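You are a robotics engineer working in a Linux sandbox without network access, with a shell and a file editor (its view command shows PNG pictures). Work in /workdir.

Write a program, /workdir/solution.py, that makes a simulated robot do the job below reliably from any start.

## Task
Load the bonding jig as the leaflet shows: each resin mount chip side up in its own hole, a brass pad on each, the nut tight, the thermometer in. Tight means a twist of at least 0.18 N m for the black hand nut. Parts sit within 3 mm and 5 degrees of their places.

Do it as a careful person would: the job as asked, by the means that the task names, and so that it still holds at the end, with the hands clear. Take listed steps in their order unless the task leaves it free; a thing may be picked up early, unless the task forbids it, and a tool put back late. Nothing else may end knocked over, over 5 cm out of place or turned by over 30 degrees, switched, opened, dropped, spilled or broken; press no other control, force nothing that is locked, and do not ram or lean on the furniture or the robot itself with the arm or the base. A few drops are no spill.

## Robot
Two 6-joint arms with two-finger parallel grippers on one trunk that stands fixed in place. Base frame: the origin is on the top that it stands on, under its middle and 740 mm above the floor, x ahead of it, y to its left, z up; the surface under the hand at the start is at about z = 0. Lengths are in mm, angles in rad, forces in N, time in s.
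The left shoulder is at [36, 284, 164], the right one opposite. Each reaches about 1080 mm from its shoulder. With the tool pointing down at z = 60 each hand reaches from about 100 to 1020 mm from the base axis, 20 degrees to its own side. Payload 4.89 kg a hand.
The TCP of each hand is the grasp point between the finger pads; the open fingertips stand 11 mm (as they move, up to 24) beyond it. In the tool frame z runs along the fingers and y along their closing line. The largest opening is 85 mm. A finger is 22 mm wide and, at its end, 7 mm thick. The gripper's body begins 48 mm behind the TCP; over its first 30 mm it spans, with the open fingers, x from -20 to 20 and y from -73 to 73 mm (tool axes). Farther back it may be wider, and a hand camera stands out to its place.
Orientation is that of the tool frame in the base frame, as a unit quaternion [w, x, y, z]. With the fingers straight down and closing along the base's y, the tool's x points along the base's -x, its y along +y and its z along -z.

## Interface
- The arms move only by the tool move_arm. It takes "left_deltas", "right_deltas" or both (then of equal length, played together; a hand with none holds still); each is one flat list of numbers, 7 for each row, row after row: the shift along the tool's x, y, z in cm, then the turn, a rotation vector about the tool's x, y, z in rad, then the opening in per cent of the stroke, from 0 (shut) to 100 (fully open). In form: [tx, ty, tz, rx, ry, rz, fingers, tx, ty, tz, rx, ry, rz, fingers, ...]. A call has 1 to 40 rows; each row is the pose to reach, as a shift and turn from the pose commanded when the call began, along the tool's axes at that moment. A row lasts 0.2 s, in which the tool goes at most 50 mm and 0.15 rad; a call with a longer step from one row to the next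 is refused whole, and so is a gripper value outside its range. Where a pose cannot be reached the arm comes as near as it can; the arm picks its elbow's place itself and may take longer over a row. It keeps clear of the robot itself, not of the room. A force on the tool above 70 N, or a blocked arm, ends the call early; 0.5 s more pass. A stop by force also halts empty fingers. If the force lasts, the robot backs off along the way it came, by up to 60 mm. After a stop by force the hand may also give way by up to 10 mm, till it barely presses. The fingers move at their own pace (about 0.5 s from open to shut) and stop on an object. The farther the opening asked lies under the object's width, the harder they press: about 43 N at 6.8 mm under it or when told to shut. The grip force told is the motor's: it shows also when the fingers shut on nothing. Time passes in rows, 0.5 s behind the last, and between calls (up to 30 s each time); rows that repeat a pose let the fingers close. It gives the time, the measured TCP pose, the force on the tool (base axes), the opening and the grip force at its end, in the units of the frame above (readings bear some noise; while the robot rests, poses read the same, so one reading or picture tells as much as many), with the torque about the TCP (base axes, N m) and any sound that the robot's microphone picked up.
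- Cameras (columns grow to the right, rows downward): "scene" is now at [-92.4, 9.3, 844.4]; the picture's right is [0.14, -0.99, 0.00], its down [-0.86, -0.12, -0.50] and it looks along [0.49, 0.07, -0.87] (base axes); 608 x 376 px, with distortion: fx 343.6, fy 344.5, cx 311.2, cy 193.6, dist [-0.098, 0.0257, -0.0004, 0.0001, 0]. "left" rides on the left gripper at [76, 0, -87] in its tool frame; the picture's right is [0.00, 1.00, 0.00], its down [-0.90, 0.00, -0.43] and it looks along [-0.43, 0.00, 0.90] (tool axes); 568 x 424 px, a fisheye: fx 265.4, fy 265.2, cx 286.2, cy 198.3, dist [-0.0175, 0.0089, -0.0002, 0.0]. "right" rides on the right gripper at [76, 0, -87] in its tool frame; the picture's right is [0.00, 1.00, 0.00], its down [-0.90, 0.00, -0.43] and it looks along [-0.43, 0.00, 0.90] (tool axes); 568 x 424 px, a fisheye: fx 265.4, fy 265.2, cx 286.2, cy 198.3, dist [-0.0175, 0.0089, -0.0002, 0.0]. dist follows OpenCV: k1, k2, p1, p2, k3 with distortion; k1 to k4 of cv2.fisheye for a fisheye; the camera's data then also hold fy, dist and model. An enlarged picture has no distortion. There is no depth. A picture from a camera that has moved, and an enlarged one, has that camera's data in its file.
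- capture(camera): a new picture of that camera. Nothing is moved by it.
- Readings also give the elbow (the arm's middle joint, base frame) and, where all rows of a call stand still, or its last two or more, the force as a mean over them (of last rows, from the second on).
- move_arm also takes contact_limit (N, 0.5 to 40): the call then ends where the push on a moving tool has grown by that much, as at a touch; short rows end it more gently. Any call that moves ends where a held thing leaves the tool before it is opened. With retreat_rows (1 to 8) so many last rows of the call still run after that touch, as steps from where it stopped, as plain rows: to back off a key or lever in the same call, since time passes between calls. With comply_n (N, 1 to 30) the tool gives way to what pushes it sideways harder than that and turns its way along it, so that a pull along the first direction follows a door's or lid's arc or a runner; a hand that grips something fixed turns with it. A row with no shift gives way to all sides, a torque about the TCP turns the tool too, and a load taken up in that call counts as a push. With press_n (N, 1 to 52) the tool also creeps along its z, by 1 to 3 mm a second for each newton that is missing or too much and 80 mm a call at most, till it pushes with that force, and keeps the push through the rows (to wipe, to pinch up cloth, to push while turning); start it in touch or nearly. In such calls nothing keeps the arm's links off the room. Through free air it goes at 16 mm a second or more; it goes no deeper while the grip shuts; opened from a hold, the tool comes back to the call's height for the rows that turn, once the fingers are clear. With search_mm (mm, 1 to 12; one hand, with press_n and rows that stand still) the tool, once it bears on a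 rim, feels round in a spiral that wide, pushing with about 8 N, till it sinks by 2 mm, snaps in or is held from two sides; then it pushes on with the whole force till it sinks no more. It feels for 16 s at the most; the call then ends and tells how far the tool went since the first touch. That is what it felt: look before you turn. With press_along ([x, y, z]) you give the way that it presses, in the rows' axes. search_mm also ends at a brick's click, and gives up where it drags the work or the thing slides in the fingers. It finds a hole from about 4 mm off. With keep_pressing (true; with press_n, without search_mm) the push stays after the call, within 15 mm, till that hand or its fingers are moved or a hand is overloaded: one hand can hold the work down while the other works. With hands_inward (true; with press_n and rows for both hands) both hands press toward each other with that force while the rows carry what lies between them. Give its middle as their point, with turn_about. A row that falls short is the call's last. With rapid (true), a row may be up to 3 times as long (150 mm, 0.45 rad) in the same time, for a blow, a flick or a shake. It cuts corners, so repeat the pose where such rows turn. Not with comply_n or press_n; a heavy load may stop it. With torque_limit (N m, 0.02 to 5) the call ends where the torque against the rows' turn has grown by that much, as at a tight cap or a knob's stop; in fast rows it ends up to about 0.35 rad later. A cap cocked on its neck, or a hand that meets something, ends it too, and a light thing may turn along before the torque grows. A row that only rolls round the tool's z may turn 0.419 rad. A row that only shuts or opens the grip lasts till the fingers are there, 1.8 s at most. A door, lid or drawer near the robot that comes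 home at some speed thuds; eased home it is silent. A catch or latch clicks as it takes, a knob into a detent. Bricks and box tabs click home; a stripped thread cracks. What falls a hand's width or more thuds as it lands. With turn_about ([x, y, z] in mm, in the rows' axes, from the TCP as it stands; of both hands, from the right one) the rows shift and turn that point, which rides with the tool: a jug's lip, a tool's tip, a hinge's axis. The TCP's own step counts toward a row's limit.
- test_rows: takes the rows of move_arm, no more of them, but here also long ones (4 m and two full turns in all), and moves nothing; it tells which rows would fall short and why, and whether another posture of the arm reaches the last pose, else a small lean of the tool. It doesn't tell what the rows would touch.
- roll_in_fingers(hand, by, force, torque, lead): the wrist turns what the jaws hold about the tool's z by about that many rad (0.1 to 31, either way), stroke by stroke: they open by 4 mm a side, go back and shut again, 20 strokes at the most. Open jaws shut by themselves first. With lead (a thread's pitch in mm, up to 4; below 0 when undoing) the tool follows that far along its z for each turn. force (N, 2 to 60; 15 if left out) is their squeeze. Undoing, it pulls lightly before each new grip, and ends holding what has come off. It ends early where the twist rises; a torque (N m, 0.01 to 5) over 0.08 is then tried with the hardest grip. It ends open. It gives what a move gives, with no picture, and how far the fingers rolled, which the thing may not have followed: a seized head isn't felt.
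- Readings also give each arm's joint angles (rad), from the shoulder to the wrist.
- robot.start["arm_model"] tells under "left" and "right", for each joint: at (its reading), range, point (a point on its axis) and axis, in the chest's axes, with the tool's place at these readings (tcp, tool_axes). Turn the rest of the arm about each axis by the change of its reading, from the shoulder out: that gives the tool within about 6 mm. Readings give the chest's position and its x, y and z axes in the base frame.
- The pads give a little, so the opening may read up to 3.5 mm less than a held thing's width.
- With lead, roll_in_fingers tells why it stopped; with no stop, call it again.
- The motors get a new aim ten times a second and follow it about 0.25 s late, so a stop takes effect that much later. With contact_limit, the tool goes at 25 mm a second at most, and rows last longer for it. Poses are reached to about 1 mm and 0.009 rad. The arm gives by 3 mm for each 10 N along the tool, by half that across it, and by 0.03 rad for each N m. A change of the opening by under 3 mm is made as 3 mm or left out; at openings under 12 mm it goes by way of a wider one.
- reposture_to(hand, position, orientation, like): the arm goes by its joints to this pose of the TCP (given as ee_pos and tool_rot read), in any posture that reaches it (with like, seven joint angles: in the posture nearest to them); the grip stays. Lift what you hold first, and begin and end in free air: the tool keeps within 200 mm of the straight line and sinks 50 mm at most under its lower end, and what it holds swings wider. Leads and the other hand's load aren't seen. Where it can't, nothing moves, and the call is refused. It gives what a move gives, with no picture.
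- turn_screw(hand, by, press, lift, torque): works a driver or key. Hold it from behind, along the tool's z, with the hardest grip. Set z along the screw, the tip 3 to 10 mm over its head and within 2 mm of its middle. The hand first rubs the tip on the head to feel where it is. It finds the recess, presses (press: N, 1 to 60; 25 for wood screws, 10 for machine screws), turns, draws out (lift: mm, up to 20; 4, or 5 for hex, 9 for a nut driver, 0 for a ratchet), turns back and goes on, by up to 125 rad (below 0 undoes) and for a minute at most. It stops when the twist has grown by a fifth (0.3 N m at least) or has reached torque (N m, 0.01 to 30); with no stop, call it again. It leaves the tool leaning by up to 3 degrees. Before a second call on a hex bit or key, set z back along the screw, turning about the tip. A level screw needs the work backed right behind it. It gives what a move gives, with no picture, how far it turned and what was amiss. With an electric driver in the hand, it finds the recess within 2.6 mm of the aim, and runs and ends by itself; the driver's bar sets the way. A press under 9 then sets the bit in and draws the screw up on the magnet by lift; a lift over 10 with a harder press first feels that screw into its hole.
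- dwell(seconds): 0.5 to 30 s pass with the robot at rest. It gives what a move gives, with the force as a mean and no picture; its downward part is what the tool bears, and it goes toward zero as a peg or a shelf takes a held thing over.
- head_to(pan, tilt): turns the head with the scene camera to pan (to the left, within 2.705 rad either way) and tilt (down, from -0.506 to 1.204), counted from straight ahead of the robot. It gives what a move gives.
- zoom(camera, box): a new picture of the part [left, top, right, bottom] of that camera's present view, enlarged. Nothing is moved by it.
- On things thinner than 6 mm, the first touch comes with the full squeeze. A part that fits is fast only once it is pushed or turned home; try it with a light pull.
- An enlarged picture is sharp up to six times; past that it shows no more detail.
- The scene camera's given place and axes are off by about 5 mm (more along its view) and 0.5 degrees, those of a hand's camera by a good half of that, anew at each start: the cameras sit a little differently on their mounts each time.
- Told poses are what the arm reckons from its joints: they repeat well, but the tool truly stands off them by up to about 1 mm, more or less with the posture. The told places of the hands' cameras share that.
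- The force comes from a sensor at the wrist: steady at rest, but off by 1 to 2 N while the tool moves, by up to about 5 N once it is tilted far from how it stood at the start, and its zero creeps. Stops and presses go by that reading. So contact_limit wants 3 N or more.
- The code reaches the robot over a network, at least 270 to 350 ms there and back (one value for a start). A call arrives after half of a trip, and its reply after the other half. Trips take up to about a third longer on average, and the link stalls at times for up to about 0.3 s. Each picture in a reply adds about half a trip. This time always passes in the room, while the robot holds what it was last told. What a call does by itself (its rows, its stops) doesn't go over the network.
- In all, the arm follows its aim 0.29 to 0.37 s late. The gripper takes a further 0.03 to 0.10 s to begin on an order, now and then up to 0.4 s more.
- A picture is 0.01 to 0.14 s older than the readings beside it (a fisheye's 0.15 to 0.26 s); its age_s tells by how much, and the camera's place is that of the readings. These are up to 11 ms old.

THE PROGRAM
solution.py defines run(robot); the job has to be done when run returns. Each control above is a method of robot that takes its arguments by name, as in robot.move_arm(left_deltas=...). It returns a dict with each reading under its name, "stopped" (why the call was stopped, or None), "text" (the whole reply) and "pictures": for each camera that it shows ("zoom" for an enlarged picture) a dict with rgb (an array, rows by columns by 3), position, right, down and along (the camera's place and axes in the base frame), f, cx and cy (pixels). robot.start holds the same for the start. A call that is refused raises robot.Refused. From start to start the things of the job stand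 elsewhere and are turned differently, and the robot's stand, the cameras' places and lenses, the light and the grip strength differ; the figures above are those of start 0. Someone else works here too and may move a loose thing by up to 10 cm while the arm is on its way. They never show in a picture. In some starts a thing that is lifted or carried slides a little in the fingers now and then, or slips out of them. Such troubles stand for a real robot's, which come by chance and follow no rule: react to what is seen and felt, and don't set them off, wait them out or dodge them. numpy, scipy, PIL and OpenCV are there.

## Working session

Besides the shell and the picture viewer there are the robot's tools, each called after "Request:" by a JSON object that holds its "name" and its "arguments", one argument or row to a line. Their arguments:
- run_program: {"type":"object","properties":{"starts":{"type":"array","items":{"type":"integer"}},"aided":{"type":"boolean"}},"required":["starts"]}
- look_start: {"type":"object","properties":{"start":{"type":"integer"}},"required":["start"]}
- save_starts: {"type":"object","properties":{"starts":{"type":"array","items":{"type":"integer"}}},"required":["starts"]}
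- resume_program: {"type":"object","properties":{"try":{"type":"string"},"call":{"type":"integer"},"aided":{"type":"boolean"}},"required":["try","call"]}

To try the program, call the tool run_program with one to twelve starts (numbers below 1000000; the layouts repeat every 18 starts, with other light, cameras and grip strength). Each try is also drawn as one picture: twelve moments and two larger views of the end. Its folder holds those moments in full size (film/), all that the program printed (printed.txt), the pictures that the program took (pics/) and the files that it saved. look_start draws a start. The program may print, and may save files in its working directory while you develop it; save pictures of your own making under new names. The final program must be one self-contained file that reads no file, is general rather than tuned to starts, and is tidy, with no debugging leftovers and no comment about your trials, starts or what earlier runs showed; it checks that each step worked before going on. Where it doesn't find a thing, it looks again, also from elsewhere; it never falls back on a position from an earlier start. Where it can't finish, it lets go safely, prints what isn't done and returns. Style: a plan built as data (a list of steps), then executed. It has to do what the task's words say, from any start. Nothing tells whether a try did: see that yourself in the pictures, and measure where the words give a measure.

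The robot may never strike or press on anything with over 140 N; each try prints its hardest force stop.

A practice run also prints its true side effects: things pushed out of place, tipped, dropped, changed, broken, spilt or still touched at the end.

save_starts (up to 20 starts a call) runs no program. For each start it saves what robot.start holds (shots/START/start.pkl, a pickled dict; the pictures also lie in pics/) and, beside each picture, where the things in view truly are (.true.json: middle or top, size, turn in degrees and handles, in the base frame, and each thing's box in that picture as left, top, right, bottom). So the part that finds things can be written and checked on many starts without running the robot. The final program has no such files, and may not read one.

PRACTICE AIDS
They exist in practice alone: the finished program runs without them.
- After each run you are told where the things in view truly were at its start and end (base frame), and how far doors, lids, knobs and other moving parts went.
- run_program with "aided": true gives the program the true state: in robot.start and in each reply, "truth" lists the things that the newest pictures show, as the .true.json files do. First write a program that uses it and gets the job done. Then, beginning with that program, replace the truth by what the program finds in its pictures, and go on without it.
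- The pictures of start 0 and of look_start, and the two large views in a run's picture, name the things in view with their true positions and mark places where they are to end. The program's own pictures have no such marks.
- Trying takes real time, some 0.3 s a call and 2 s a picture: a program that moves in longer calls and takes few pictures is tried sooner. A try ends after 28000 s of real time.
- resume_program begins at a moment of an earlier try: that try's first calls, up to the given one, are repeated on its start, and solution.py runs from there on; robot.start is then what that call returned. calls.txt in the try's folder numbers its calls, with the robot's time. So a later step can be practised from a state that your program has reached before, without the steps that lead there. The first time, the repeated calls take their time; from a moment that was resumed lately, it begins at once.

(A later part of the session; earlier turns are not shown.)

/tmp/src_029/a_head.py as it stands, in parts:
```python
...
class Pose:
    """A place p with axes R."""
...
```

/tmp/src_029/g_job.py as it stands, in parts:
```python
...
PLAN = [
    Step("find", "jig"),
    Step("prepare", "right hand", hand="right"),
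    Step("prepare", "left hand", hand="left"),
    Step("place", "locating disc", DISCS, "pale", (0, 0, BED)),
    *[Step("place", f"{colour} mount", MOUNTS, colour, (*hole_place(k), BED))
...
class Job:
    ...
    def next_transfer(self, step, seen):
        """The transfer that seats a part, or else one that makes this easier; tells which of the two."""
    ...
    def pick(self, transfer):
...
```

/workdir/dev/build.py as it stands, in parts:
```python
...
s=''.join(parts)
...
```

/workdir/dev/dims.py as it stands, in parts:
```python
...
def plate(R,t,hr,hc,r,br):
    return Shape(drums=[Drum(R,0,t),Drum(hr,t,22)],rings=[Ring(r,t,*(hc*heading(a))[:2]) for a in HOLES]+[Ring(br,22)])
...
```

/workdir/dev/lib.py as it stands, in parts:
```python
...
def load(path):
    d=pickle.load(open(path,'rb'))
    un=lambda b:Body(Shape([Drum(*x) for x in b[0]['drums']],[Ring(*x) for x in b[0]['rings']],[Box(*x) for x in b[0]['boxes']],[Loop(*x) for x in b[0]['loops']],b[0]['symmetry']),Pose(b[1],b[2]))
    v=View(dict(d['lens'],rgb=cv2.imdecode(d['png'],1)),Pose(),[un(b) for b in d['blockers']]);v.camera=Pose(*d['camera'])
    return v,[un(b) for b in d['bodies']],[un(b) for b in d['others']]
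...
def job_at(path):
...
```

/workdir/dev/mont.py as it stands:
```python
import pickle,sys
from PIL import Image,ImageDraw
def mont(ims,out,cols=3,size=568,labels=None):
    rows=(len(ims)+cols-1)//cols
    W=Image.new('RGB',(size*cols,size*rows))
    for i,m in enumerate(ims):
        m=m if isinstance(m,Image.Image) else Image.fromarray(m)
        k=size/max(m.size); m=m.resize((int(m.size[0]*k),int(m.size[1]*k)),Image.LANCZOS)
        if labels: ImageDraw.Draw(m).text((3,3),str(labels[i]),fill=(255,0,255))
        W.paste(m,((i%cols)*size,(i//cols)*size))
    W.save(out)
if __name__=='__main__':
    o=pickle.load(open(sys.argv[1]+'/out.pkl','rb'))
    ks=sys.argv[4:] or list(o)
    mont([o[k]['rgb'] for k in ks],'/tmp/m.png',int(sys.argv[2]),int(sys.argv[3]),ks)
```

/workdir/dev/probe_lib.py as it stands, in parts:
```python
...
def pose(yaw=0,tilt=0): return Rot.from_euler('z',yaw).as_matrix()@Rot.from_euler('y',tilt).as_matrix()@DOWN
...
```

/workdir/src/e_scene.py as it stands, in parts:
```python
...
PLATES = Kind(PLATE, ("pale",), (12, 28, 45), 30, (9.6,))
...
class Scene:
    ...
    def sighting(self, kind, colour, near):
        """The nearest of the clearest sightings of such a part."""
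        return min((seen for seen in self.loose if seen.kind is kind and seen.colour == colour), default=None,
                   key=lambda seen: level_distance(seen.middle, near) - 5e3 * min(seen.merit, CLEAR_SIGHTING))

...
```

```bash
cd /workdir; cat src/a_head.py src/d_arm.py
```

```text
"""Load the bonding jig as its leaflet shows.

The job is the list PLAN, one step for each part.  A step finds its part with the hand cameras,
picks it up, measures how it sits in the fingers, sets it in under force control and checks the
result in a picture.  Lengths are in mm and angles in rad, in the robot's base frame.
"""
from collections import Counter, namedtuple
from dataclasses import dataclass, field
from functools import cached_property, lru_cache

import cv2
import numpy as np
from scipy.spatial.transform import Rotation

EX, EY, EZ = np.eye(3)
HANDS = ("left", "right")


class Trouble(Exception):
    """Something did not work out; the step may be tried again."""


# A picture that shows too little can also upset the numerics.
MISHAPS = (Trouble, ValueError, IndexError, ZeroDivisionError, cv2.error)


# ---------------------------------------------------------------------------------------------
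# Poses

def vec(*values):
    return np.array(values, float)


def unit(v):
    return v / np.maximum(np.linalg.norm(v, axis=-1, keepdims=True), 1e-12)


def wrap(angle, period=2 * np.pi):
    return (angle + period / 2) % period - period / 2


def heading(angle):
    return vec(np.cos(angle), np.sin(angle), 0)


def turn(rotvec):
    return cv2.Rodrigues(np.asarray(rotvec, float))[0]


def rotvec_of(matrix):
    return Rotation.from_matrix(matrix).as_rotvec()


def swing(a, b):
    """The shortest rotation that takes the direction a to b."""
    axis = np.cross(a, b)
    size = np.linalg.norm(axis)
    return turn((axis / size if size > 1e-9 else EX) * np.arctan2(size, np.dot(a, b)))


class Pose:
    """A place p with axes R."""

    def __init__(self, p=(0, 0, 0), R=None):
        self.p = np.array(p, float)
        self.R = np.eye(3) if R is None else R

    def __matmul__(self, other):
        return Pose(self.p + self.R @ other.p, self.R @ other.R)

    def inverse(self):
        return Pose(-self.R.T @ self.p, self.R.T)

    def to_world(self, points):
        return points @ self.R.T + self.p

    def to_local(self, points):
        return (points - self.p) @ self.R

    def shifted(self, by):
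        return Pose(self.p + by, self.R)

    def turned(self, matrix, about):
        return Pose(about + matrix @ (self.p - about), matrix @ self.R)

    @property
    def axis(self):
        return self.R[:, 2]

    @property
    def tilt(self):
        return float(np.arccos(np.clip(self.R[2, 2], -1, 1)))

    @property
    def yaw(self):
        level = swing(self.axis, EZ) @ self.R
        return float(np.arctan2(level[1, 0], level[0, 0]))


def apart(a, b):
    """The distance and the angle between two poses."""
    return vec(np.linalg.norm(a.p - b.p), np.arccos(np.clip((np.sum(a.R * b.R) - 1) / 2, -1, 1)))


def level_distance(a, b):
    return float(np.hypot(*(a - b)[:2]))


def upright(p, yaw=0.0):
    return Pose(p, turn(EZ * yaw))


def hand_axes(yaw, lean=0.0):
    """Fingers down and the camera toward -heading(yaw); lean > 0 tips the wrist that way too."""
    return turn(EZ * yaw) @ turn(-EY * lean) @ np.diag([-1.0, 1.0, -1.0])




# ---------------------------------------------------------------------------------------------
# Free room

class Relief:
    """How high things stand on the table, on a millimetre grid."""
    CORNER = vec(0, -750)

    def __init__(self, bodies):
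        self.heights = np.zeros((1550, 850), np.float32)
        self._grown = {}
        for points in sorted(solids(bodies), key=lambda points: points[:, 2].max()):
            hull = cv2.convexHull(np.round((points[:, :2] - self.CORNER) * 16).astype(np.int32))
            cv2.fillConvexPoly(self.heights, hull, float(points[:, 2].max()), shift=4)

    def under(self, points, margin=0):
        """The greatest height within margin of each point."""
        if margin not in self._grown:
            disc = cv2.getStructuringElement(cv2.MORPH_ELLIPSE, (2 * margin + 1,) * 2)
            self._grown[margin] = cv2.dilate(self.heights, disc)
        cells = np.clip(points[..., :2] - self.CORNER + 0.5, 0, np.subtract(self.heights.shape[::-1], 1)).astype(int)
        return self._grown[margin][cells[..., 1], cells[..., 0]]

    def lift(self, points, margin):
        """How far the points would have to rise to be clear of everything."""
        return float((self.under(points, margin) - points[:, 2]).max())


# ---------------------------------------------------------------------------------------------
# The arms

UPPER_ARM, FOREARM, SIDE_OFFSET, WRIST_LINK, TOOL_LENGTH = 425.0, 392.0, 134.0, 100.0, 242.0
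FULL_OPENING = 85
# Points on the hand (tool frame), and how far each has to stay from the axes of the arm's own links.
HAND_SPOTS = np.array([(0, 0, 0), (0, 0, -70), (0, 0, -130), (80, 0, -100), (0, 0, -242), (0, 50, -60), (0, -50, -60)])
HAND_ROOM = vec(115, 140, 162, 120, 178, 124, 124)


def distance_to_segment(points, a, b):
    share = np.clip((points - a) @ (b - a) / ((b - a) @ (b - a)), 0, 1)
    return np.linalg.norm(points - a - share[:, None] * (b - a), axis=1)


def straight(start, end):
    """A leg of a path: a function from 0..1 to poses."""
    rotation = rotvec_of(end.R @ start.R.T)
    return lambda t: Pose(start.p + t * (end.p - start.p), turn(t * rotation) @ start.R)


def paced(leg, step):
    """A leg as one pose for each row, with a gentle start and end."""
    marks = [leg(t) for t in np.linspace(0, 1, 9)]
    rows = 8 * max(max(apart(a, b) / (step, 0.125)) for a, b in zip(marks, marks[1:]))
    count = int(np.ceil(1.3 * rows + 0.01))
    return [leg(t - 0.6 * t * (1 - t) * (1 - 2 * t)) for t in np.arange(1, count + 1) / count]


class Arm:
    """One arm with its hand and camera.  `load` is what the fingers hold, in the tool frame."""

    def __init__(self, robot, name):
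        self.robot, self.name = robot, name
        self.side = 1 if name == "left" else -1
        self.foot = vec(*robot.start["arm_model"][name]["point"][0]) + robot.start["chest position"]
        self.read(robot.start)
        self.lens = robot.start["pictures"][name]
        self.mount = self.pose.inverse() @ camera_pose(self.lens)
        self.mount_error = Pose()
        self.opening = FULL_OPENING
        self.load = None

    def read(self, reply):
        w, x, y, z = reply[self.name + "_tool_rot"]
        self.pose = Pose(reply[self.name + "_ee_pos"], Rotation.from_quat([x, y, z, w]).as_matrix())
        self.width = reply[self.name + "_grip_width"]
        self.force = vec(*reply[self.name + "_wrist_force"])
        return reply

    def posture(self, pose):
        """The last joint's angle at a pose, and the slack (mm) left to the arm's limits."""
        wrist = pose.p - TOOL_LENGTH * pose.axis - self.foot
        distance = np.hypot(*wrist[:2])
        ahead = heading(np.arctan2(wrist[1], wrist[0]) + self.side * np.arcsin(SIDE_OFFSET / max(distance, 135)))
        right = vec(ahead[1], -ahead[0], 0)
        link = unit(np.cross(right, pose.axis))
        out, up = (wrist - WRIST_LINK * link) @ ahead, (wrist - WRIST_LINK * link)[2]
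        cosine = (out ** 2 + up ** 2 - UPPER_ARM ** 2 - FOREARM ** 2) / (2 * UPPER_ARM * FOREARM)
        bend = np.arccos(np.clip(cosine, -1, 1))
        pitch = np.arctan2(out, up) - np.arctan2(FOREARM * np.sin(bend), UPPER_ARM + FOREARM * np.cos(bend))
        roll = np.arctan2(-link @ pose.R[:, 1], -link @ pose.R[:, 0])
        shoulder = self.side * SIDE_OFFSET * right
        elbow = shoulder + UPPER_ARM * (np.sin(pitch) * ahead + np.cos(pitch) * EZ)
        spots = pose.to_world(HAND_SPOTS) - self.foot
        room = min((distance_to_segment(spots, a, b) - HAND_ROOM).min()
                   for a, b in ((-self.foot[2] * EZ, 0 * EZ), (0 * EZ, 1.12 * shoulder), (shoulder, elbow)))
        room = min(room, np.hypot(*(spots[:, :2] + self.foot[:2] * (0, 2)).T).min() - 230)
        return roll, min(room, distance - 210, 400 * (2.78 - bend), 200 * (bend - 0.4), 200 * (2.98 - abs(roll)))

    def arc(self, start, end, bulge=0.0, floor=-np.inf):
        """A leg as the joints would take it: round the arm's foot, and never past the wrist's stop."""
        def polar(pose):
            wrist = pose.p - TOOL_LENGTH * pose.axis - self.foot
            bearing = np.arctan2(wrist[1], wrist[0])
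            local = turn(-EZ * bearing) @ pose.R
            tip = rotvec_of(swing(-EZ, local[:, 2]))
            roll = self.posture(pose)[0]
            yaw = roll + wrap(Pose(R=turn(-tip) @ local @ hand_axes(0)).yaw - roll)
            return vec(bearing, np.hypot(*wrist[:2]), max(pose.p[2], floor), yaw, *tip)

        def leg(t):
            bearing, distance, z, yaw, *tip = first + t * (last - first)
            axes = turn(EZ * bearing) @ turn(tip) @ hand_axes(yaw)
            place = self.foot + (distance + 4 * t * (1 - t) * bulge) * heading(bearing) + TOOL_LENGTH * axes[:, 2]
            return Pose((*place[:2], z), axes)

        first, last = polar(start), polar(end)
        return leg

    def points(self, load=None):
        """Points of the hand and of a load, in the tool frame."""
        fingers, rest = hand_points(FULL_OPENING)
        clouds = [fingers[::5], hand_points(30)[0][::5], rest]
        return np.vstack(clouds + ([load.pose.to_world(part_points(load.shape))] if load else []))

    def route(self, start, end, relief, load=None):
        """The legs up, across and down from start to end, over whatever stands between them."""
        points = self.points(load)
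        for bulge in (0, 60, 130):
            marks = paced(self.arc(start, end, bulge), 25)
            floor = max(pose.p[2] + relief.lift(pose.to_world(points), 12) + 12 for pose in [start] + marks)
            across = self.arc(start, end, bulge, floor)
            least = min(0, self.posture(start)[1], self.posture(end)[1]) - 5
            if all(self.posture(pose)[1] > least for pose in paced(across, 40)):
                return [straight(start, across(0)), across, straight(across(1), end)]
        raise Trouble(f"no way for the {self.name} arm")

    def rows(self, poses):
        steps = [self.pose.inverse() @ pose for pose in poses]
        return {self.name + "_deltas": [float(v) for step in steps
                                        for v in (*step.p / 10, *rotvec_of(step.R), self.opening / 0.85)]}

    def reaches(self, poses):
        return f"{self.name} hand would fall short" not in self.robot.test_rows(**self.rows(poses))

    def play(self, poses, **options):
        """Run through the poses, one a row; tells why it stopped early, if it did."""
        while poses:
            count = next((k for k, pose in enumerate(poses[:40]) if apart(self.pose, pose)[1] > 2.9), 40)
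            chunk, poses = poses[:count], poses[count:]
            reply = self.read(self.robot.move_arm(**self.rows(chunk), **options))
            if self.load and (self.width < 8 or "left the tool" in (reply["stopped"] or "")):
                self.load = None
                raise Trouble("it slipped out of the fingers")
            if reply["stopped"]:
                return reply["stopped"]
            if poses and max(apart(self.pose, chunk[-1]) / (8, 0.02)) > 1:
                return "the arm fell short"
        return None

    def follow(self, legs, step=38):
        """Go along a path through free air."""
        poses = [pose for leg in legs if max(apart(leg(0), leg(1)) / (0.1, 1e-3)) > 1 for pose in paced(leg, step)]
        stopped = self.play(poses + [legs[-1](1)] * 2)
        if stopped or max(apart(self.pose, legs[-1](1)) / (5, 0.03)) > 1:
            raise Trouble(f"the {self.name} arm did not arrive ({stopped})")

    def go(self, end, step=38):
        self.follow([straight(self.pose, end)], step)

    def travel(self, end, relief):
        self.follow(self.route(self.pose, end, relief, self.load), 30 if self.load else 38)

    def feel(self, end, limit=7.0, step=2.0):
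        """Creep to a pose, or as far as the first touch; tells whether it touched."""
        leg, count = straight(self.pose, end), int(apart(self.pose, end)[0] / step) + 1
        return self.play([leg(k / count) for k in range(1, count + 1)] + [end], contact_limit=limit) is not None

    def search(self, width):
        """Press straight down and feel round for a hole."""
        self.play([self.pose] * 2, press_n=9, search_mm=width, press_along=list(self.pose.R.T @ -EZ))

    def wipe(self, shift):
        """Move level, pressing lightly down."""
        poses = [self.pose.shifted(shift * share) for share in (*np.linspace(0, 1, 9), 1, 1)]
        self.play(poses, press_n=5, press_along=list(self.pose.R.T @ -EZ))

    def roll(self, torque):
        """Screw on what lies between the fingers for a while; tells whether it came tight."""
        reply = self.read(self.robot.roll_in_fingers(hand=self.name, by=31, torque=torque, lead=THREAD_PITCH))
        note("roll", self.pose.p, self.width, self.force, reply["fingers rolled"], reply["strokes"])  # dbg
        if reply["stopped"] and "rose to the torque" not in reply["stopped"]:
            raise Trouble(reply["stopped"])
        return bool(reply["stopped"])

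    def set_opening(self, opening):
        self.opening = opening
        self.play([self.pose] * 2)

    def in_the_way(self, pose):
        held = [Body(self.load.shape, pose @ self.load.pose)] if self.load else []
        return [Body(gripper(round(self.width)), pose)] + held

    def eye(self, pose):
        return Eye(self.lens, pose @ self.mount @ self.mount_error, self.in_the_way(pose))

    def look(self, point, radius):
        """An enlarged picture of what lies within radius of a point."""
        reply = self.robot.zoom(camera=self.name, box=self.eye(self.pose).box_round(point, radius))
        return View(reply["pictures"]["zoom"], self.mount_error, self.in_the_way(self.pose))
```

```bash
cd /workdir; cat src/e_scene.py
```

```text
# ---------------------------------------------------------------------------------------------
# What is known about the table

@dataclass(eq=False)
class Kind:
    """A sort of part.

    tilts: how it may lie when it does not stand, in degrees.  width: across the grip.
    depths: how low on it the fingertips may go, the best first.
    play: how far above its seat it may be let go.  sides: from how many it can be gripped.
    lying: its tilt when it lies on its side.
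    """
    shape: Shape
    colours: tuple
    tilts: tuple = ()
    width: float = 0.0
    depths: tuple = ()
    play: float = 0.0
    sides: int = ROUND
    lying: float = np.pi / 2

    @cached_property
    def attitudes(self):
        counts = [round(32 * np.sin(np.radians(tilt))) for tilt in self.tilts]
        return [tipped(2 * np.pi * k / count, np.radians(tilt))
                for tilt, count in zip(self.tilts, counts) for k in range(count)]


def tipped(yaw, tilt):
    """Axes whose z is tipped toward heading(yaw), with y level."""
    return turn(EZ * yaw) @ turn(EY * tilt)


DISCS = Kind(DISC, ("pale",), (12, 28, 45), 25.8, (10.8,))
PLATES = Kind(PLATE, ("pale",), (12, 28, 45), 30, (9.6,))
MOUNTS = Kind(MOUNT, ("blue", "orange", "green", "yellow", "black", "red"), (25, 55, 90), 30, (6.5, 11), play=3.5)
PADS = Kind(PAD, ("brass",), (25, 55, 90, 128), 14, (14.4,), lying=2.22)
SLEEVES = Kind(SLEEVE, ("red",), (25, 90), 24, (3.8, 8))
WASHERS = Kind(WASHER, ("pale",), (25,), 27.8, (0.9,))
NUTS = Kind(NUT, ("black",), (25, 45, 90, 155), 36.7, (3.8, 8), play=1.5, sides=NUT.symmetry)
THERMOMETERS = Kind(THERMOMETER, ("pale",), (68, 90), 27, (22, 25, 27.5, 30), lying=1.19)
HOLDERS = Kind(HOLDER, ("black",))
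LARGE_KINDS = (DISCS, PLATES)
SMALL_KINDS = (MOUNTS, PADS, SLEEVES, WASHERS, NUTS, THERMOMETERS, HOLDERS)
KINDS = LARGE_KINDS + SMALL_KINDS  # dbg
SURVEY_REACH = 235
FAIR_SIGHTING, CLEAR_SIGHTING = 0.47, 0.65


@dataclass(eq=False)
class Sighting:
    """A loose part as last seen."""
    kind: Kind
    pose: Pose
    quality: float
    likeness: dict

    @property
    def body(self):
        return Body(self.kind.shape, self.pose)

    @property
    def middle(self):
        return middle_of(self.body)

    @property
    def colour(self):
        return max(self.kind.colours, key=self.likeness.get)

    @property
    def merit(self):
        return self.quality * (0.75 + 0.25 * self.likeness[self.colour]) - 0.04 * (self.pose.tilt > 0.3)


def resting(shape, axes, place):
    """The pose with these axes whose middle is over a place and whose lowest point is level with it."""
    middle = axes[:, 2] * shape.height / 2
    return Pose(place - middle * (1, 1, 0) - EZ * (part_points(shape) @ axes[2]).min(), axes)


def settled(body, floor, lying=np.pi / 2):
    """The pose to which a body tips when it is let go on a floor: square on a face, or on its side."""
    axis = body.pose.axis
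    final = np.sin(lying) * unit(axis * (1, 1, 0)) + np.cos(lying) * EZ if abs(axis[2]) < 0.7 else np.sign(axis[2]) * EZ
    return resting(body.shape, swing(axis, final) @ body.pose.R, vec(*middle_of(body)[:2], floor))


@dataclass
class Site:
    """A picture, the bodies that may hide a part in it, what a part may rest on, and those bodies' edges."""
    view: View
    others: list
    ground: Relief
    known_edges: np.ndarray

    def levelled(self, shape, fit):
        """The fit of a part that stands square on the ground, if that is about as good as a free one."""
        view, pose = self.view, fit.pose
        points = pose.to_world(part_points(shape))
        level = settled(Body(shape, pose), np.median(self.ground.under(points)))
        top, level_top = (p.to_world(EZ * shape.height * (p.axis[2] > 0)) for p in (pose, level))
        if abs(pose.axis[2]) < 0.9 or abs(top[2] - level_top[2]) > 14:
            return None
        level = locate(view, shape, [level.shifted(view.at_height(top, level_top[2]) - level_top)], 3, self.others)
        flat = self.ground.under(points, 3).max() == self.ground.under(points).min()
        return level if level.count and level.quality > fit.quality - (0.3 if flat else 0.08) else None

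    def credit(self, shape, fit):
        """A fit's quality, less what speaks against it: little in sight, a missing hole, another body's edges."""
        view, body = self.view, Body(shape, fit.pose)
        in_sight = fit.count / len(Eye(view.lens, view.camera).outline(body)[0])
        in_sight *= view.shows(fit.pose.to_world(part_points(shape))).mean()
        holes = fit_at(view, Body(Shape(rings=shape.rings), fit.pose), [*self.others, body])
        borrowed = sample(self.known_edges, view.project(fit.pose.to_world(view.outline(body, self.others)[0]))).mean()
        shares = np.minimum((0.4 + in_sight, 0.55 + holes.quality if holes.count else 1, 1.35 - borrowed), 1)
        return min(fit.quality, fit.weakest + 0.15) * shares.prod()

    def measure(self, kind, guess, reach=2):
        """A part's exact pose near a guess."""
        view, shape = self.view, kind.shape
        free = locate(view, shape, spun(shape, guess), reach, self.others, FREE)
        if not free.count:
            return Sighting(kind, guess, 0.0, dict.fromkeys(kind.colours, 0.0))
        fit = self.levelled(shape, free) or free
        pose, quality = fit.pose, self.credit(shape, fit)
        if fit is free:
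            points = pose.to_world(part_points(shape))
            sunk = np.percentile(self.ground.under(points) - points[:, 2], 98)
            quality -= 0.012 * max(0, abs(sunk) - 6)
            if abs(sunk) < 6:
                pose = Pose(view.at_height(pose.p, pose.p[2] + sunk), pose.R)
        if kind is MOUNTS:
            if pose.axis @ (view.camera.p - middle_of(Body(shape, pose))) < 0:
                pose = flipped(Body(shape, pose))
            pose = pose if view.chip_shows(pose) else flipped(Body(shape, pose))
        elif kind in (SLEEVES, WASHERS) and pose.tilt > np.pi / 2:
            pose = flipped(Body(shape, pose))
        if shape.symmetry == ROUND and 0.3 < pose.tilt < 2.8:
            pose = Pose(pose.p, tipped(np.arctan2(pose.axis[1], pose.axis[0]), pose.tilt))
        return Sighting(kind, pose, quality, view.likeness(Body(shape, fit.pose), self.others))


class Scene:
    """Where the jig, its seated parts, the trays, the leaflet and the loose parts are."""

    def __init__(self):
        self.jig = self.leaflet = None
        self.seated, self.trays, self.loose = {}, [], []

    def stack(self, without=None):
        """The seated parts as one body."""
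        return Body(joined(body for name, body in self.seated.items() if name != without), self.jig)

    def assembly(self):
        return Body(joined([Body(BASE, Pose()), *self.seated.values()]), self.jig)

    def supports(self):
        return [self.assembly()] + [Body(TRAY, pose) for pose in self.trays]

    def leaflet_face(self):
        """A body that covers the leaflet's print, but not the table at its foot."""
        return Body(LEAFLET_ROOM, self.leaflet @ Pose(16 * EX))

    def relief(self, without=None):
        loose = [seen.body for seen in self.loose if seen is not without]
        return Relief(self.supports() + loose + [Body(LEAFLET_ROOM, self.leaflet)])

    def site(self, view, point):
        """A picture of the place round a point, with what is known to be there."""
        bodies = [seen.body for seen in self.loose] + [self.assembly()]
        near = [body for body in bodies if level_distance(body.pose.p, point) < 70 + body.shape.radius]
        ground = Relief(self.supports() + [seen.body for seen in self.loose if seen.kind in LARGE_KINDS])
        return Site(view, near, ground, view.traced(near))

    def sighting(self, kind, colour, near):
        """The nearest of the clearest sightings of such a part."""
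        return min((seen for seen in self.loose if seen.kind is kind and seen.colour == colour), default=None,
                   key=lambda seen: level_distance(seen.middle, near) - 5e3 * min(seen.merit, CLEAR_SIGHTING))

    def find_jig_and_leaflet(self, view):
        """A first, rough look from the head; tells whether both were seen."""
        places = [place for place in tiles((420, 0), 280, 420, 70) if view.shows(place, 20)]
        fits = locate_all(view, BASE, [upright(p, yaw) for p in places for yaw in np.radians(range(-45, 45, 10))], 50)
        fits = [fit for fit in fits if fit.quality > 0.34 and view.likeness(Body(BASE, fit.pose))["black"] > 0.25]
        if not fits:
            return False
        places = tiles(fits[0].pose.p + 200 * EX, 70, 210, 70)
        leaflet = locate(view, LEAFLET, [upright(p, yaw) for p in places for yaw in np.arange(-5, 6) * 0.07], 50)
        note("scene", fits[0].pose.p, fits[0].quality, leaflet.pose.p, leaflet.pose.yaw, leaflet.quality)  # dbg
        if leaflet.quality > 0.3:
            self.jig, self.leaflet = fits[0].pose, leaflet.pose
        return leaflet.quality > 0.3

    def find_tray(self, view, middle):
        guesses = [upright(p, yaw) for p in tiles(middle, 90, 90, 90) for yaw in np.arange(-6, 7) * 0.05]
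        anew, as_before = locate_all(view, TRAY, guesses, 65), [refine(view, Body(TRAY, pose)) for pose in self.trays]
        # A tray that shows only in part fits about as well a rim's width off, so its known place counts for more.
        tray = max(anew + as_before, key=lambda fit: (fit.quality - 0.3) * fit.count * (1 if fit in anew else 1.25))
        if tray.quality > 0.45 and tray.count > 100:
            self.trays = [pose for pose in self.trays if level_distance(pose.p, tray.pose.p) > 200] + [tray.pose]

    def survey(self, look, middle, faintest):
        """Note the tray and the loose parts round a point.  look(point, radius) gives a View."""
        def in_sight(points):
            hidden = np.any([hidden_by(body, points, wide.camera.p, 5) for body in wide.blockers], axis=0)
            return wide.shows(points, 15) & (np.abs(points - middle)[:, :2].max(1) < SURVEY_REACH) & ~hidden

        def places(pitch):
            points = tiles(middle, SURVEY_REACH, SURVEY_REACH, pitch)
            points[:, 2] = ground.under(points)
            return points[(points[:, 2] < 100) & in_sight(points)]

        wide = look(middle, SURVEY_REACH)
        self.find_tray(wide, middle)
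        wide.blockers.append(self.leaflet_face())
        self.loose = [seen for seen in self.loose if not in_sight(seen.middle[None])[0]]
        ground = Relief(self.supports())
        on_jig = level_distance(middle, self.jig.p) < 170
        for kind in LARGE_KINDS:
            bodies = [*self.seated.values(), *(seen.body for seen in self.loose)]
            if all(body.shape is not kind.shape for body in bodies):
                self.find_large(look, wide, kind, places(1.2 * kind.shape.radius), on_jig)
        known = [] if on_jig else [self.assembly()]
        spots, jig_edges = places(4) + 10 * EZ, cv2.dilate(wide.traced([self.assembly()]), None)
        for _ in range(56 if on_jig else 40):
            clutter = wide.clutter(spots, known + [seen.body for seen in self.loose], jig_edges)
            spot = spots[clutter.argmax()]
            if clutter.max() < faintest:
                break
            note("spot", spot, clutter.max())  # dbg
            if not self.identify(look, spot, SMALL_KINDS):
                known.append(Body(MOUNT, Pose(spot - 10 * EZ)))
        show("survey", wide, [seen.body for seen in self.loose] + [Body(TRAY, t) for t in self.trays])  # dbg

    def find_large(self, look, wide, kind, places, on_jig):
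        """Look for a large part that stands near one of some places, or else leans against the jig."""
        shape = kind.shape
        standing = locate_all(wide, shape, [upright(p) for p in places], 0.87 * shape.radius, spread=FREE, keep=2)
        if any(fit.quality > 0.33 and self.identify(look, middle_of(Body(shape, fit.pose)), [kind])
               for fit in standing) or not on_jig:
            return
        guesses = [resting(shape, tipped(angle + way, tilt), self.jig.p + 90 * heading(angle) + 5 * EZ)
                   for angle in np.arange(12) * np.pi / 6 for way in (-0.5, 0, 0.5) for tilt in (0.3, 0.55, 0.8)]
        for fit in locate_all(wide, shape, guesses, 40, spread=FREE)[:2]:
            if fit.quality > 0.33 and self.identify(look, middle_of(Body(shape, fit.pose)), [kind]):
                return

    def identify(self, look, spot, kinds):
        """Add the likeliest new part near a spot; tells whether there was one."""
        for reach in (30, 8):
            view = look(spot, kinds[0].shape.radius + 45)
            seen = self.likeliest(view, spot, reach, kinds)
            show("identify", view, [seen.body] if seen else [], spot=spot, reach=reach)  # dbg
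            if not seen or seen.merit < 0.35:
                return False
            if level_distance(view.at_height(seen.middle, spot[2]), spot) < 15 and seen.merit > CLEAR_SIGHTING:
                break
            spot = seen.middle
        if seen.merit > FAIR_SIGHTING:
            self.loose.append(seen)
        return seen in self.loose

    def likeliest(self, view, spot, reach, kinds):
        """The new part that best explains a picture near a spot, whichever way it lies."""
        coarse, site = view.shrunk(0.7, spot), self.site(view, spot)
        coarse.edges[coarse.covered_by([self.leaflet_face()])] = 0
        floor = vec(*spot[:2], site.ground.under(spot))
        standing = [(kind, [np.eye(3)]) for kind in kinds]
        standing += [(kind, [tipped(0, np.pi)]) for kind in kinds if kind in (PADS, NUTS, THERMOMETERS)]
        found = []
        for ways in (standing, [(kind, kind.attitudes) for kind in kinds if kind.tilts]):
            for kind, attitudes in ways:
                guesses = [Body(kind.shape, resting(kind.shape, axes, floor)) for axes in attitudes]
                guesses = [body.pose.shifted(view.at_height(spot, middle_of(body)[2]) - middle_of(body))
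                           for body in guesses]
                fits = locate_all(coarse, kind.shape, guesses, reach, site.others, FREE, keep=2 + len(guesses) // 20)
                found += filter(self.is_new, [site.measure(kind, fit.pose) for fit in fits[:2] if fit.quality > 0.33])
            if any(seen.merit > CLEAR_SIGHTING for seen in found):
                break
        note("   identify", [(KINDS.index(s.kind), round(np.degrees(s.pose.tilt)), round(s.merit, 2)) for s in sorted(found, key=lambda s: -s.merit)[:4]])  # dbg
        return max(found, key=lambda seen: seen.merit, default=None)

    def is_new(self, seen):
        """Whether a sighting takes up room of its own, apart from the parts that are known already."""
        bodies = [other.body for other in self.loose if {other.kind, seen.kind} != {HOLDERS, THERMOMETERS}]
        bodies += [Body(shape, self.jig @ pose) for shape, pose in self.seated.values() if shape is seen.kind.shape]
        points = seen.pose.to_world(part_points(seen.kind.shape))
        return all(within(body, points).mean() < 0.12 for body in bodies)

    def keep_likeliest(self, counts):
        """Forget the poorest sightings of a kind of which more were seen than there are."""
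        ranked = sorted(self.loose, key=lambda seen: -seen.merit)
        self.loose = [seen for kind, count in counts.items() for seen in [s for s in ranked if s.kind is kind][:count]]

    def examine(self, view, seen):
        """Measure a part again, closely; tells whether it is still there."""
        self.loose.remove(seen)
        again = self.site(view, seen.middle).measure(seen.kind, seen.pose, reach=14)
        note("examine", again.pose.p, again.pose.p - seen.pose.p, np.degrees(again.pose.tilt), again.quality, again.colour)  # dbg
        show("examine", view, [again.body], guess=(seen.pose.p, seen.pose.R))  # dbg
        if again.quality < 0.42 or again.likeness[seen.colour] < 0.3 * again.likeness[again.colour]:
            return False
        seen.pose, seen.quality = again.pose, max(seen.quality, again.quality)
        self.loose.append(seen)
        return True

    def confirm(self, view, name, kind, colour):
        """Whether a picture shows a part where it is noted as seated."""
        shape, seat = kind.shape, self.jig @ self.seated[name].pose
        others = [Body(BASE, self.jig), self.stack(without=name)]
        fit = locate(view, shape, spun(shape, seat) if shape is NUT else [seat], 3, others, (2, 2, 3, 0.1, 0.1, 0.1))
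        off = fit.pose.p - seat.p
        note("confirm", off, np.degrees(fit.pose.tilt), fit.quality, fit.count)  # dbg
        show("confirm", view, [Body(shape, fit.pose)], others)  # dbg
        crooked = fit.pose.tilt > (0.13 if kind is WASHERS else 0.055)
        if fit.quality < 0.35 or np.hypot(*off[:2]) > 2.8 or abs(off[2]) > 2.5 or crooked:
            return False
        if kind is MOUNTS:
            likeness = view.likeness(Body(shape, fit.pose), others)
            return view.chip_shows(fit.pose) and likeness[colour] > 0.3 * max(likeness[c] for c in kind.colours)
        return True

    def free_spots(self, relief, radius):
        """A few places on the trays' floors with room for a part, the roomiest first."""
        room = cv2.distanceTransform(np.uint8(relief.heights <= TRAY_RIM), cv2.DIST_L2, 5)
        inset = max(radius + 12, 45)
        spots = np.array([pose.to_world(p + EZ * TRAY_FLOOR) for pose in self.trays
                          for p in tiles((0, 0), 150 - inset, 135 - inset, 10)]).reshape(-1, 3)
        rooms, best = sample(room, spots[:, :2] - relief.CORNER)[:, 0], []
        for k in np.argsort(-np.minimum(rooms, 100) + 0.05 * np.linalg.norm(spots - self.jig.p, axis=1)):
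            if rooms[k] > radius + 3 and all(level_distance(spots[k], other) > 90 for other in best):
                best.append(spots[k])
        if not best:
            raise Trouble("there is no free place on the trays")
        return best[:3]

    def strays(self):
        """The loose parts that lie on the jig, the highest first."""
        found = [seen for seen in self.loose
                 if level_distance(seen.middle, self.jig.p) < 70 + seen.kind.shape.radius and seen.middle[2] > BED]
        return sorted(found, key=lambda seen: -seen.middle[2])
```

```bash
cd /workdir; cat src/f_grasp.py; cat dev/lib.py; cat /tmp/c.py; echo ------; cat /tmp/c5.py; echo -----; cat dev/x_drop.py dev/d029.py; cat dev/build.py dev/ed.py
```

```text
# ---------------------------------------------------------------------------------------------
# Choosing how to hold a part

# A hold is the tool's pose in the part's frame; the fingers need `margin` round them.  A goal is where the
# part is to go; it may be let go `play` above that, and the hand has to be able to come from `rise` above.
Hold = namedtuple("Hold", "cost width pose margin", defaults=(1,))
Goal = namedtuple("Goal", "cost pose play rise", defaults=(0.5, 65.0))
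Transfer = namedtuple("Transfer", "cost arm seen hold pick goal place")
FINGER_GAP = 3.5
HOVER = 65.0
LEANS = (0, -0.2, 0.2, -0.4, 0.4, -0.55, 0.55, -0.7, 0.7, -0.8, 0.8)  # below 0, the camera sees a part from above
STEEPEST_LEAN = 1.15
LEAN_COST = 2.5


def top_hold(kind, depth, lean, cost=0.0):
    """A hold from above, with the fingers' lowest corner at that depth."""
    axes = hand_axes(0, lean)
    aside = np.sign(lean) * min(15 * abs(np.sin(lean)), 6, 1.4 * kind.shape.radius - 15.5)
    height = depth + (11 - abs(aside)) * abs(np.sin(lean))
    pose = Pose(EZ * height - axes @ vec(aside, 0, fingertip(kind.width)), axes)
    return Hold(cost, kind.width, pose, 5 if kind is WASHERS and lean else 1)


def fingertip_hold(kind, lean):
    """The shut fingers standing on top of a part."""
    axes = hand_axes(0, lean)
    return Hold(0, 0, Pose(EZ * kind.shape.height - axes @ vec(11 * np.sign(lean), 0, fingertip(0)), axes))


def seating_holds(kind):
    """The holds with which a part can go into its seat."""
    return [top_hold(kind, depth, lean, rank) for rank, depth in enumerate(kind.depths) for lean in LEANS]


def shifting_holds(kind):
    """Holds with which a part can be moved or turned over: across its widest drum, or by its faces."""
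    def holds(width, middle, axes, bite, cost=1):
        return [Hold(cost + (abs(aside) + less) / 8, width,
                     Pose(EZ * middle - axes @ vec(aside, 0, fingertip(width) - bite + less), axes))
                for less in (0, 4) for aside in (0, 6, -6)]

    found, height = seating_holds(kind), kind.shape.height
    if kind in (*LARGE_KINDS, WASHERS):
        return found
    drum = max(kind.shape.drums, key=lambda drum: drum.r)
    for lean in np.arange(-15, 17) * np.pi / 16:
        found += holds(2 * drum.r, (drum.lo + drum.hi) / 2, hand_axes(0, lean), 3 + 5 * abs(np.sin(lean)))
    for twist in (-0.3, 0.3, -0.6, 0.6):
        # In a narrow place the fingers may come askew to a lying part; they square it as they shut.
        askew = hand_axes(0, kind.lying) @ turn(EZ * twist)
        found += holds(2 * drum.r, (drum.lo + drum.hi) / 2, askew, 3.5, 3 + 3 * abs(twist))
    lo, hi, bite = {PADS: (drum.lo, drum.hi, -8), THERMOMETERS: (drum.lo, drum.hi, -3.5)}.get(kind, (0, height, 7))
    for way in (-1, 1):
        found += holds(hi - lo, (lo + hi) / 2, turn(EX * way * np.pi / 2), bite, 1 if bite > 0 else 4)
    return found


def open_width(hold):
    return round(hold.width + 2 * FINGER_GAP)


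def hand_lift(relief, hold, pose, margin):
    """How far the hand, open or shut on a part, would have to rise to be clear."""
    (open_fingers, rest), shut_fingers = hand_points(open_width(hold)), hand_points(round(hold.width))[0]
    return max(relief.lift(pose.to_world(np.vstack([open_fingers, shut_fingers])), margin) + 0.3,
               relief.lift(pose.to_world(rest), margin + 5) + 5)


def pose_cost(arm, relief, hold, pose, rise=HOVER):
    """How awkward a pose of the hand is, there and `rise` above; infinite if it can't be taken."""
    roll, slack = arm.posture(pose)
    if slack < 0 or hand_lift(relief, hold, pose, hold.margin) > 0:
        return np.inf
    slack = min(slack, arm.posture(pose.shifted(EZ * rise))[1])
    if slack < 0:
        return np.inf
    tight = sum(hand_lift(relief, hold, pose, margin) > 0 for margin in (2, 4))
    lean = np.pi - pose.tilt
    stretch = level_distance(pose.p, arm.foot) / 850
    return LEAN_COST * lean ** 2 + 0.4 * tight + 0.6 * max(0, 1 - slack / 40) + 2 * stretch ** 4 + 0.03 * roll ** 2


@lru_cache(maxsize=None)
def spins(sides):
    return np.array([turn(EZ * 2 * np.pi * k / sides) for k in range(sides)])


def ways_round(pose, hold, sides, slant):
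    """The hand's poses (with their side's number) for a hold from each side of a part at a pose.

    Left out are those that lean too far, or whose closing line is more than `slant` off level.
    """
    axes = pose.R @ spins(sides) @ hold.pose.R
    fit = (axes[:, 2, 2] < -np.cos(STEEPEST_LEAN)) & (np.abs(axes[:, 2, 1]) < np.sin(slant))
    return [(k, Pose(pose.to_world(spins(sides)[k] @ hold.pose.p), axes[k])) for k in np.flatnonzero(fit)]


def placings(arm, relief, hold, goals, sides):
    """The ways to bring a held part to some goal, as (cost, side, goal, the hand's pose)."""
    ways = [(goal.cost + pose_cost(arm, relief, hold, pose.shifted(EZ * goal.play), goal.rise), k, goal, pose)
            for goal in goals for k, pose in ways_round(goal.pose, hold, sides, 0.2)]
    return [way for way in ways if way[0] < np.inf]


def transfers(arms, relief, seen, holds, goals, symmetry=ROUND):
    """The ways to take a part from where it lies to one of the goals, roughly the best first."""
    def least_cost(hold, tier):
        lean = np.pi - hold.pose.tilt
        return hold.cost + tier[0].cost + LEAN_COST * sum((lean - p.tilt) ** 2 for p in (seen.pose, tier[0].pose))

    @lru_cache(maxsize=None)
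    def pickings(arm, hold):
        ways = [(pose_cost(arm, relief, hold, pose), k, pose) for k, pose in ways_round(seen.pose, hold, sides, 0.6)]
        return [way for way in ways if way[0] < np.inf]

    sides, tiers, waiting = seen.kind.sides, {}, []
    stride = max(1, sides // symmetry)
    for goal in sorted(goals, key=lambda goal: goal.cost):
        tiers.setdefault(round(goal.pose.tilt, 2), []).append(goal)
    pairs = sorted(((hold, tier) for hold in holds for tier in tiers.values()), key=lambda pair: least_cost(*pair))
    for (hold, tier), following in zip(pairs, pairs[1:] + [None]):
        for arm in arms:
            places = placings(arm, relief, hold, tier, sides) if pickings(arm, hold) else []
            for pick_cost, k, pick in pickings(arm, hold):
                base = hold.cost + pick_cost + 0.06 * apart(arm.pose, pick)[1] + 0.3 * (arm is not arms[0])
                options = [Transfer(base + cost + 0.06 * apart(pick, place)[1], arm, seen, hold, pick, goal, place)
                           for cost, m, goal, place in places if (m - k) % stride == 0]
                waiting += sorted(options, key=lambda transfer: transfer.cost)[:1]
        waiting.sort(key=lambda transfer: transfer.cost)
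        while waiting and (not following or waiting[0].cost <= least_cost(*following) + 0.8):
            yield waiting.pop(0)


def rests(arms, relief, kind, spots):
    """Goals on the trays: from the cheap ones a part tips upright, from the others it has to be turned further."""
    def goals_at(spot, yaw, costs):
        return [Goal(cost, resting(kind.shape, tipped(yaw, tilt), spot)) for tilt, cost in costs.items()]

    def next_cost(lying):
        return min([8] + [pose_cost(arm, relief, hold, pick) for hold in righting_holds for arm in arms
                          for _, pick in ways_round(lying, hold, kind.sides, 0.2)
                          if np.pi - pick.tilt < kind.lying])

    righting_holds = [hold for hold in shifting_holds(kind)
                      if hold.cost <= 1 and abs(np.pi - hold.pose.tilt + 0.8 - kind.lying) < 0.1]
    goals = []
    for spot in spots:
        goals += goals_at(spot, 0, {0: 0, np.pi: 16})
        for yaw in np.arange(12) * np.pi / 6 if kind not in LARGE_KINDS else ():
            again = 4 + next_cost(resting(kind.shape, tipped(yaw, kind.lying), spot))
            goals += goals_at(spot, yaw, {0.3: 0.5, 0.55: 1.2, **dict.fromkeys((1.3, np.pi / 2, 1.85), again + 1),
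                                          kind.lying: again})
    return [goal for goal in goals if kind is not THERMOMETERS or goal.pose.tilt > 1]


def slides(relief, seen):
    """Goals to which a part can slide in a straight line; the less room it has there, the more they cost."""
    points = seen.pose.to_world(part_points(seen.kind.shape))
    shifts = [25 * heading(angle) for angle in np.arange(12) * np.pi / 6]
    return [Goal(sum(relief.lift(points + shift, room) > 1 for room in (4, 8, 12, 16)), seen.pose.shifted(shift))
            for shift in shifts if all(relief.lift(points + shift * k / 5, 0) < 1 for k in range(1, 6))]
import glob,pickle,sys,os
sys.path.insert(0,'/workdir/dev')
from itertools import islice
def note(*a): pass
def show(*a,**k): pass
for _f in sorted(glob.glob('/workdir/src/*.py')):
    exec(compile(open(_f).read(),_f,'exec'))
from mont import mont
np.set_printoptions(precision=2,suppress=True,linewidth=200)
def draw(view,bodies,others=(),k=1,im=None,col=(0,255,0)):
    if im is None: im=cv2.resize(view.rgb,None,fx=k,fy=k,interpolation=cv2.INTER_CUBIC)
    for b in bodies:
        l,n=view.outline(b,[o for o in others if o is not b])
        for u in (view.project(b.pose.to_world(l))+.5)*k-.5:
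            cv2.circle(im,(int(u[0]*16),int(u[1]*16)),12,col,-1,cv2.LINE_AA,4)
    return im
def load(path):
    d=pickle.load(open(path,'rb'))
    un=lambda b:Body(Shape([Drum(*x) for x in b[0]['drums']],[Ring(*x) for x in b[0]['rings']],[Box(*x) for x in b[0]['boxes']],[Loop(*x) for x in b[0]['loops']],b[0]['symmetry']),Pose(b[1],b[2]))
    v=View(dict(d['lens'],rgb=cv2.imdecode(d['png'],1)),Pose(),[un(b) for b in d['blockers']]);v.camera=Pose(*d['camera'])
    return v,[un(b) for b in d['bodies']],[un(b) for b in d['others']]
class FakeRobot:
    Refused=KeyError
    def __init__(s,start): s.start=start
def job_at(path):
    st=pickle.load(open(path,'rb')); job=Job(FakeRobot(st['start'])); sc=job.scene
    sc.jig,sc.leaflet,sc.trays=Pose(*st['jig']),Pose(*st['leaflet']),[Pose(*t) for t in st['trays']]
    job.done=[PLAN[k] for k in st['done']]
    sc.seated={s.part:Body(s.kind.shape,Pose(s.seat)) for s in job.done if s.kind}
    sc.loose=[Sighting(KINDS[k],Pose(*p),q,l) for k,p,q,l in st['loose']]
    job.arms.sort(key=lambda a:a.name!=st['arms'][0][0])
    for a in job.arms: a.pose=job.parking(a)
    job.take_turn=lambda arm:None
    for a in job.arms: a.reaches=lambda poses:True
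    return job
import sys; sys.path.insert(0,'/workdir/dev')
from lib import *
job=job_at('/workdir/runs/029_start32/state/18_719.pkl'); sc=job.scene
for l in open('/workdir/runs/029_start32/log.txt').read().splitlines()[1594:1673]:
    if 'identify (' in l and '(5 ' in l[:50]: print(l[:120])
v,b,o=load('/workdir/runs/029_start32/dbg/349_survey.pkl')
seen=sc.sighting(WASHERS,'pale',sc.jig.p); seen.pose=b[[x.shape.height for x in b].index(5)].pose
sc.trays=[x.pose for x in b if x.shape.height==11]
print(seen.pose.p,seen.pose.yaw,sc.jig.p,sc.jig.yaw,[(t.p,t.yaw) for t in sc.trays])
rel=sc.relief(seen)
ys=np.arange(0,42); print([(y,int(rel.under(vec(401,y,0)))) for y in ys if rel.under(vec(401,y,0))!=rel.under(vec(401,y-1,0))])
for hold in seating_holds(WASHERS)[:3]:
    for k,pose in ways_round(seen.pose,hold,24,0.6):
        if k in (5,6,7,17,18,19): print(k,hold.margin,[round(hand_lift(rel,hold,pose,m),1) for m in (0,1)],[round(a.posture(pose)[1]) for a in job.arms])
print([(g.cost,(g.pose.p-seen.pose.p).round()) for g in slides(rel,seen)])
------
import sys,time; sys.path.insert(0,'/workdir/dev')
import lib
from lib import *
from t_ident import scene_of
sc=scene_of('029_start8',553); v,b,o=load('/workdir/runs/029_start8/dbg/278_survey.pkl')
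lib.note=lambda *a: print(*a) if 'identify' in a[0] else None
t=time.time()
def look(p,r): print('look',p); return v
sc.find_large(look,v,PLATES,np.array([(300,100,0.)]),True); print(time.time()-t,[(s.pose.p,s.middle,np.degrees(s.pose.tilt),s.merit) for s in sc.loose])
L=open('/workdir/runs/029_start8/log.txt').read().splitlines()[1125:1259]
f=[l.split()[-1] for l in L if '_jig' in l][0]; v2,b,o=load(f'/workdir/runs/029_start8/{f}.pkl')
mont([draw(v,[s.body for s in sc.loose]),draw(v2,[s.body for s in sc.loose])],'/tmp/m.png',2,560,['',''])
pickle.dump([(s.pose.p,s.pose.R) for s in sc.loose],open('/tmp/plate.pkl','wb'))
-----
"""Recovery practice: MODE(job) -> 'tilt' (parts are let go leaning, over a tray) or 'slip' (let go on the way)."""
import random as _random


def tilt_drops(job, rnd):
    for name, lean, height in DROPS:
        step = next(s for s in PLAN if s.part == name)
        seen = job.seek(step)
        relief, shape = job.scene.relief(seen), seen.kind.shape
        spot = job.scene.free_spots(relief, shape.radius)[0]
        yaws = rnd.sample(range(8), 8)
        goals = [Goal(0.3 * k, resting(shape, tipped(y * np.pi / 4, lean), spot + EZ * height)) for k, y in enumerate(yaws)]
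        transfer = job.choose(relief, transfers(list(job.arms), relief, seen, shifting_holds(seen.kind), goals))
        if not transfer:
            note("TROUBLE no drop", name)
            continue
        try:
            job.pick(transfer)
            job.arm.travel(transfer.place, job.scene.relief())
            seen.pose, seen.quality = resting(shape, transfer.goal.pose.R, spot), 0.0
            job.scene.loose.append(seen)
            job.let_go(70)
            note("TROUBLE dropped", name, spot)
        except Trouble as t:
            note("TROUBLE in drop", t)
    job.scene.loose = []
    for side in (-1, 1):
        job.survey(job.scene.jig.p + side * 255 * EY)
    dump(job)


def arm_slips(job, rnd):
    todo, now, plain_place, plain_follow = dict(SLIPS), {}, Job.place, Arm.follow

    def place(self, step):
        now["part"] = step.part
        return plain_place(self, step)

    def follow(self, legs, step=38):
        if self.load and len(legs) == 3 and now.get("part") in todo:
            share = rnd.uniform(*todo.pop(now["part"]))
            poses = [pose for leg in legs if max(apart(leg(0), leg(1)) / (0.1, 1e-3)) > 1 for pose in paced(leg, step)]
            cut = min(len(poses), max(1, round(share * len(poses))))
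            path = (poses + [poses[-1]] * 3)[:cut + 3][-40:]
            rows = self.rows(path)
            key = self.name + "_deltas"
            for k in range(len(path) - 3, len(path)):
                rows[key][7 * k + 6] = min(100, (self.width + 14) / 0.85)
            self.read(self.robot.move_arm(**rows))
            self.load = None
            self.set_opening(0)
            raise Trouble("let go on purpose")
        return plain_follow(self, legs, step)

    back, plain_measure = set(BACK), Job.measure_load

    def measure_load(self):
        plain_measure(self)
        if now.get("part") in back:
            back.remove(now["part"])
            raise Trouble("put back on purpose")

    Job.place, Arm.follow, Job.measure_load = place, follow, measure_load


def run(robot):
    robot = Logged(robot)
    job = Job(robot)
    job.execute(PLAN[:3])
    rnd = _random.Random(int(job.scene.jig.p[0] * 1000))
    (tilt_drops if MODE(job) == "tilt" else arm_slips)(job, rnd)
    print("left:", [str(s) for s in job.execute(PLAN[:LAST])])
    job.make_safe()
    job.park()
    finish()
MODE=lambda job: "slip"
SLIPS={"locating disc":(0.3,1),"yellow mount":(0.75,1),"pad on the black mount":(0.75,1),"pressure plate":(0.3,1),"buffer sleeve":(0.5,1),"washer":(0.5,1),"hand nut":(0.5,1),"thermometer":(0.3,1)}
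BACK=[]
LAST=99
import glob,sys,re
final='final' in sys.argv
parts=[open(f).read() for f in sorted(glob.glob('/workdir/src/*.py'))]
s=''.join(parts)
if final: s=''.join(l for l in s.splitlines(True) if not l.rstrip().endswith('# dbg'))
else:
    s+=open('/workdir/dev/debug.py').read()
    for a in sys.argv[1:]: s+='\n'+open(a).read()
compile(s,'solution.py','exec')
open('/workdir/solution.py','w').write(s);print(len(s.splitlines()),'lines')
def sub(f,a,b,n=1):
    f='/workdir/src/'+f if '/' not in f else f
    s=open(f).read(); assert s.count(a)>=1,(f,a); open(f,'w').write(s.replace(a,b,n))
def between(f,a,b,new):
    f='/workdir/src/'+f if '/' not in f else f
    s=open(f).read(); i=s.index(a); j=s.index(b,i+1) if b else len(s); open(f,'w').write(s[:i]+new+s[j:])
```

```bash
cd /workdir; python dev/build.py final; ls runs/029_start8/state | tail -3; cat /tmp/plate.pkl | wc -c
cat > /tmp/c6.py <<'EOF'
import sys,time; sys.path.insert(0,'/workdir/dev')
import lib
from lib import *
import glob
f=sorted(glob.glob('/workdir/runs/029_start8/state/*.pkl'))[-1]; print(f)
job=job_at(f); sc=job.scene
print([str(s) for s in job.done][-3:], sc.jig.p, sc.jig.yaw)
p=pickle.load(open('/tmp/plate.pkl','rb'))[-1]
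seen=sc.sighting(PLATES,'pale',sc.jig.p); print(seen.pose.p)
seen.pose=Pose(*p); print(seen.pose.p, np.degrees(seen.pose.tilt), seen.pose.axis)
lib.note=lambda *a: print(*a)
step=[s for s in PLAN if s.kind is PLATES][0]
t=time.time()
try:
    tr,seating=job.next_transfer(step,seen); print(seating,tr.cost,tr.pick.p,tr.pick.axis)
except Trouble as e: print('trouble',e)
print(time.time()-t)
EOF
python /tmp/c6.py; python /tmp/c.py
```

```text
1854 lines
15_494.pkl
15_526.pkl
16_543.pkl
315
/workdir/runs/029_start8/state/16_543.pkl
['place the pad on the yellow mount', 'place the pad on the black mount', 'place the pad on the red mount'] [340.74 119.08  -0.  ] 0.0011025972215310685
[415.57 -68.76   8.  ]
[417.96 125.46  35.44] 37.138998929394866 [0.6  0.06 0.8 ]
transfer left cost 1.2515335879401783 hold 0 30 lean 0.24855326226832242 0.3999999999999999 tilt 0.6481978122125894 0.0 [297. 307.   8.]
False 1.2515335879401783 [436.31 127.28  66.04] [-0.25 -0.02 -0.97]
0.420804500579834
 741 1487.8 2222    identify ((5 0 0.900) (4 17 0.480) (7 0 0.470) (7 180 0.440))
[401.25  19.82   0.  ] -0.003209182018287076 [340.23 120.09  -0.  ] -0.003863562985713376 [(array([341.34, 370.96,   0.  ]), -0.0036428630736131304), (array([ 339.97, -126.41,   -0.  ]), -0.004203915455283188)]
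[(np.int64(5), 11), (np.int64(9), 0), (np.int64(35), 20)]
5 1 [19.4, 19.4] [255, 213]
6 1 [-0.6, 10.4] [265, 161]
7 1 [19.4, 19.4] [274, 109]
17 1 [19.4, 19.4] [95, 261]
18 1 [-0.6, 10.4] [148, 261]
19 1 [19.4, 19.4] [200, 261]
5 5 [15.4, 18.8] [247, 232]
6 5 [6.0, 6.0] [254, 177]
7 5 [15.5, 18.8] [251, 121]
17 5 [15.7, 15.7] [105, 278]
18 5 [-0.6, 15.0] [161, 284]
19 5 [15.7, 15.7] [217, 279]
5 5 [15.7, 15.7] [244, 194]
6 5 [-0.6, 15.0] [250, 144]
7 5 [15.7, 15.7] [258, 95]
17 5 [15.4, 18.8] [83, 245]
18 5 [6.0, 6.0] [132, 236]
19 5 [15.5, 18.8] [182, 229]
[]
```

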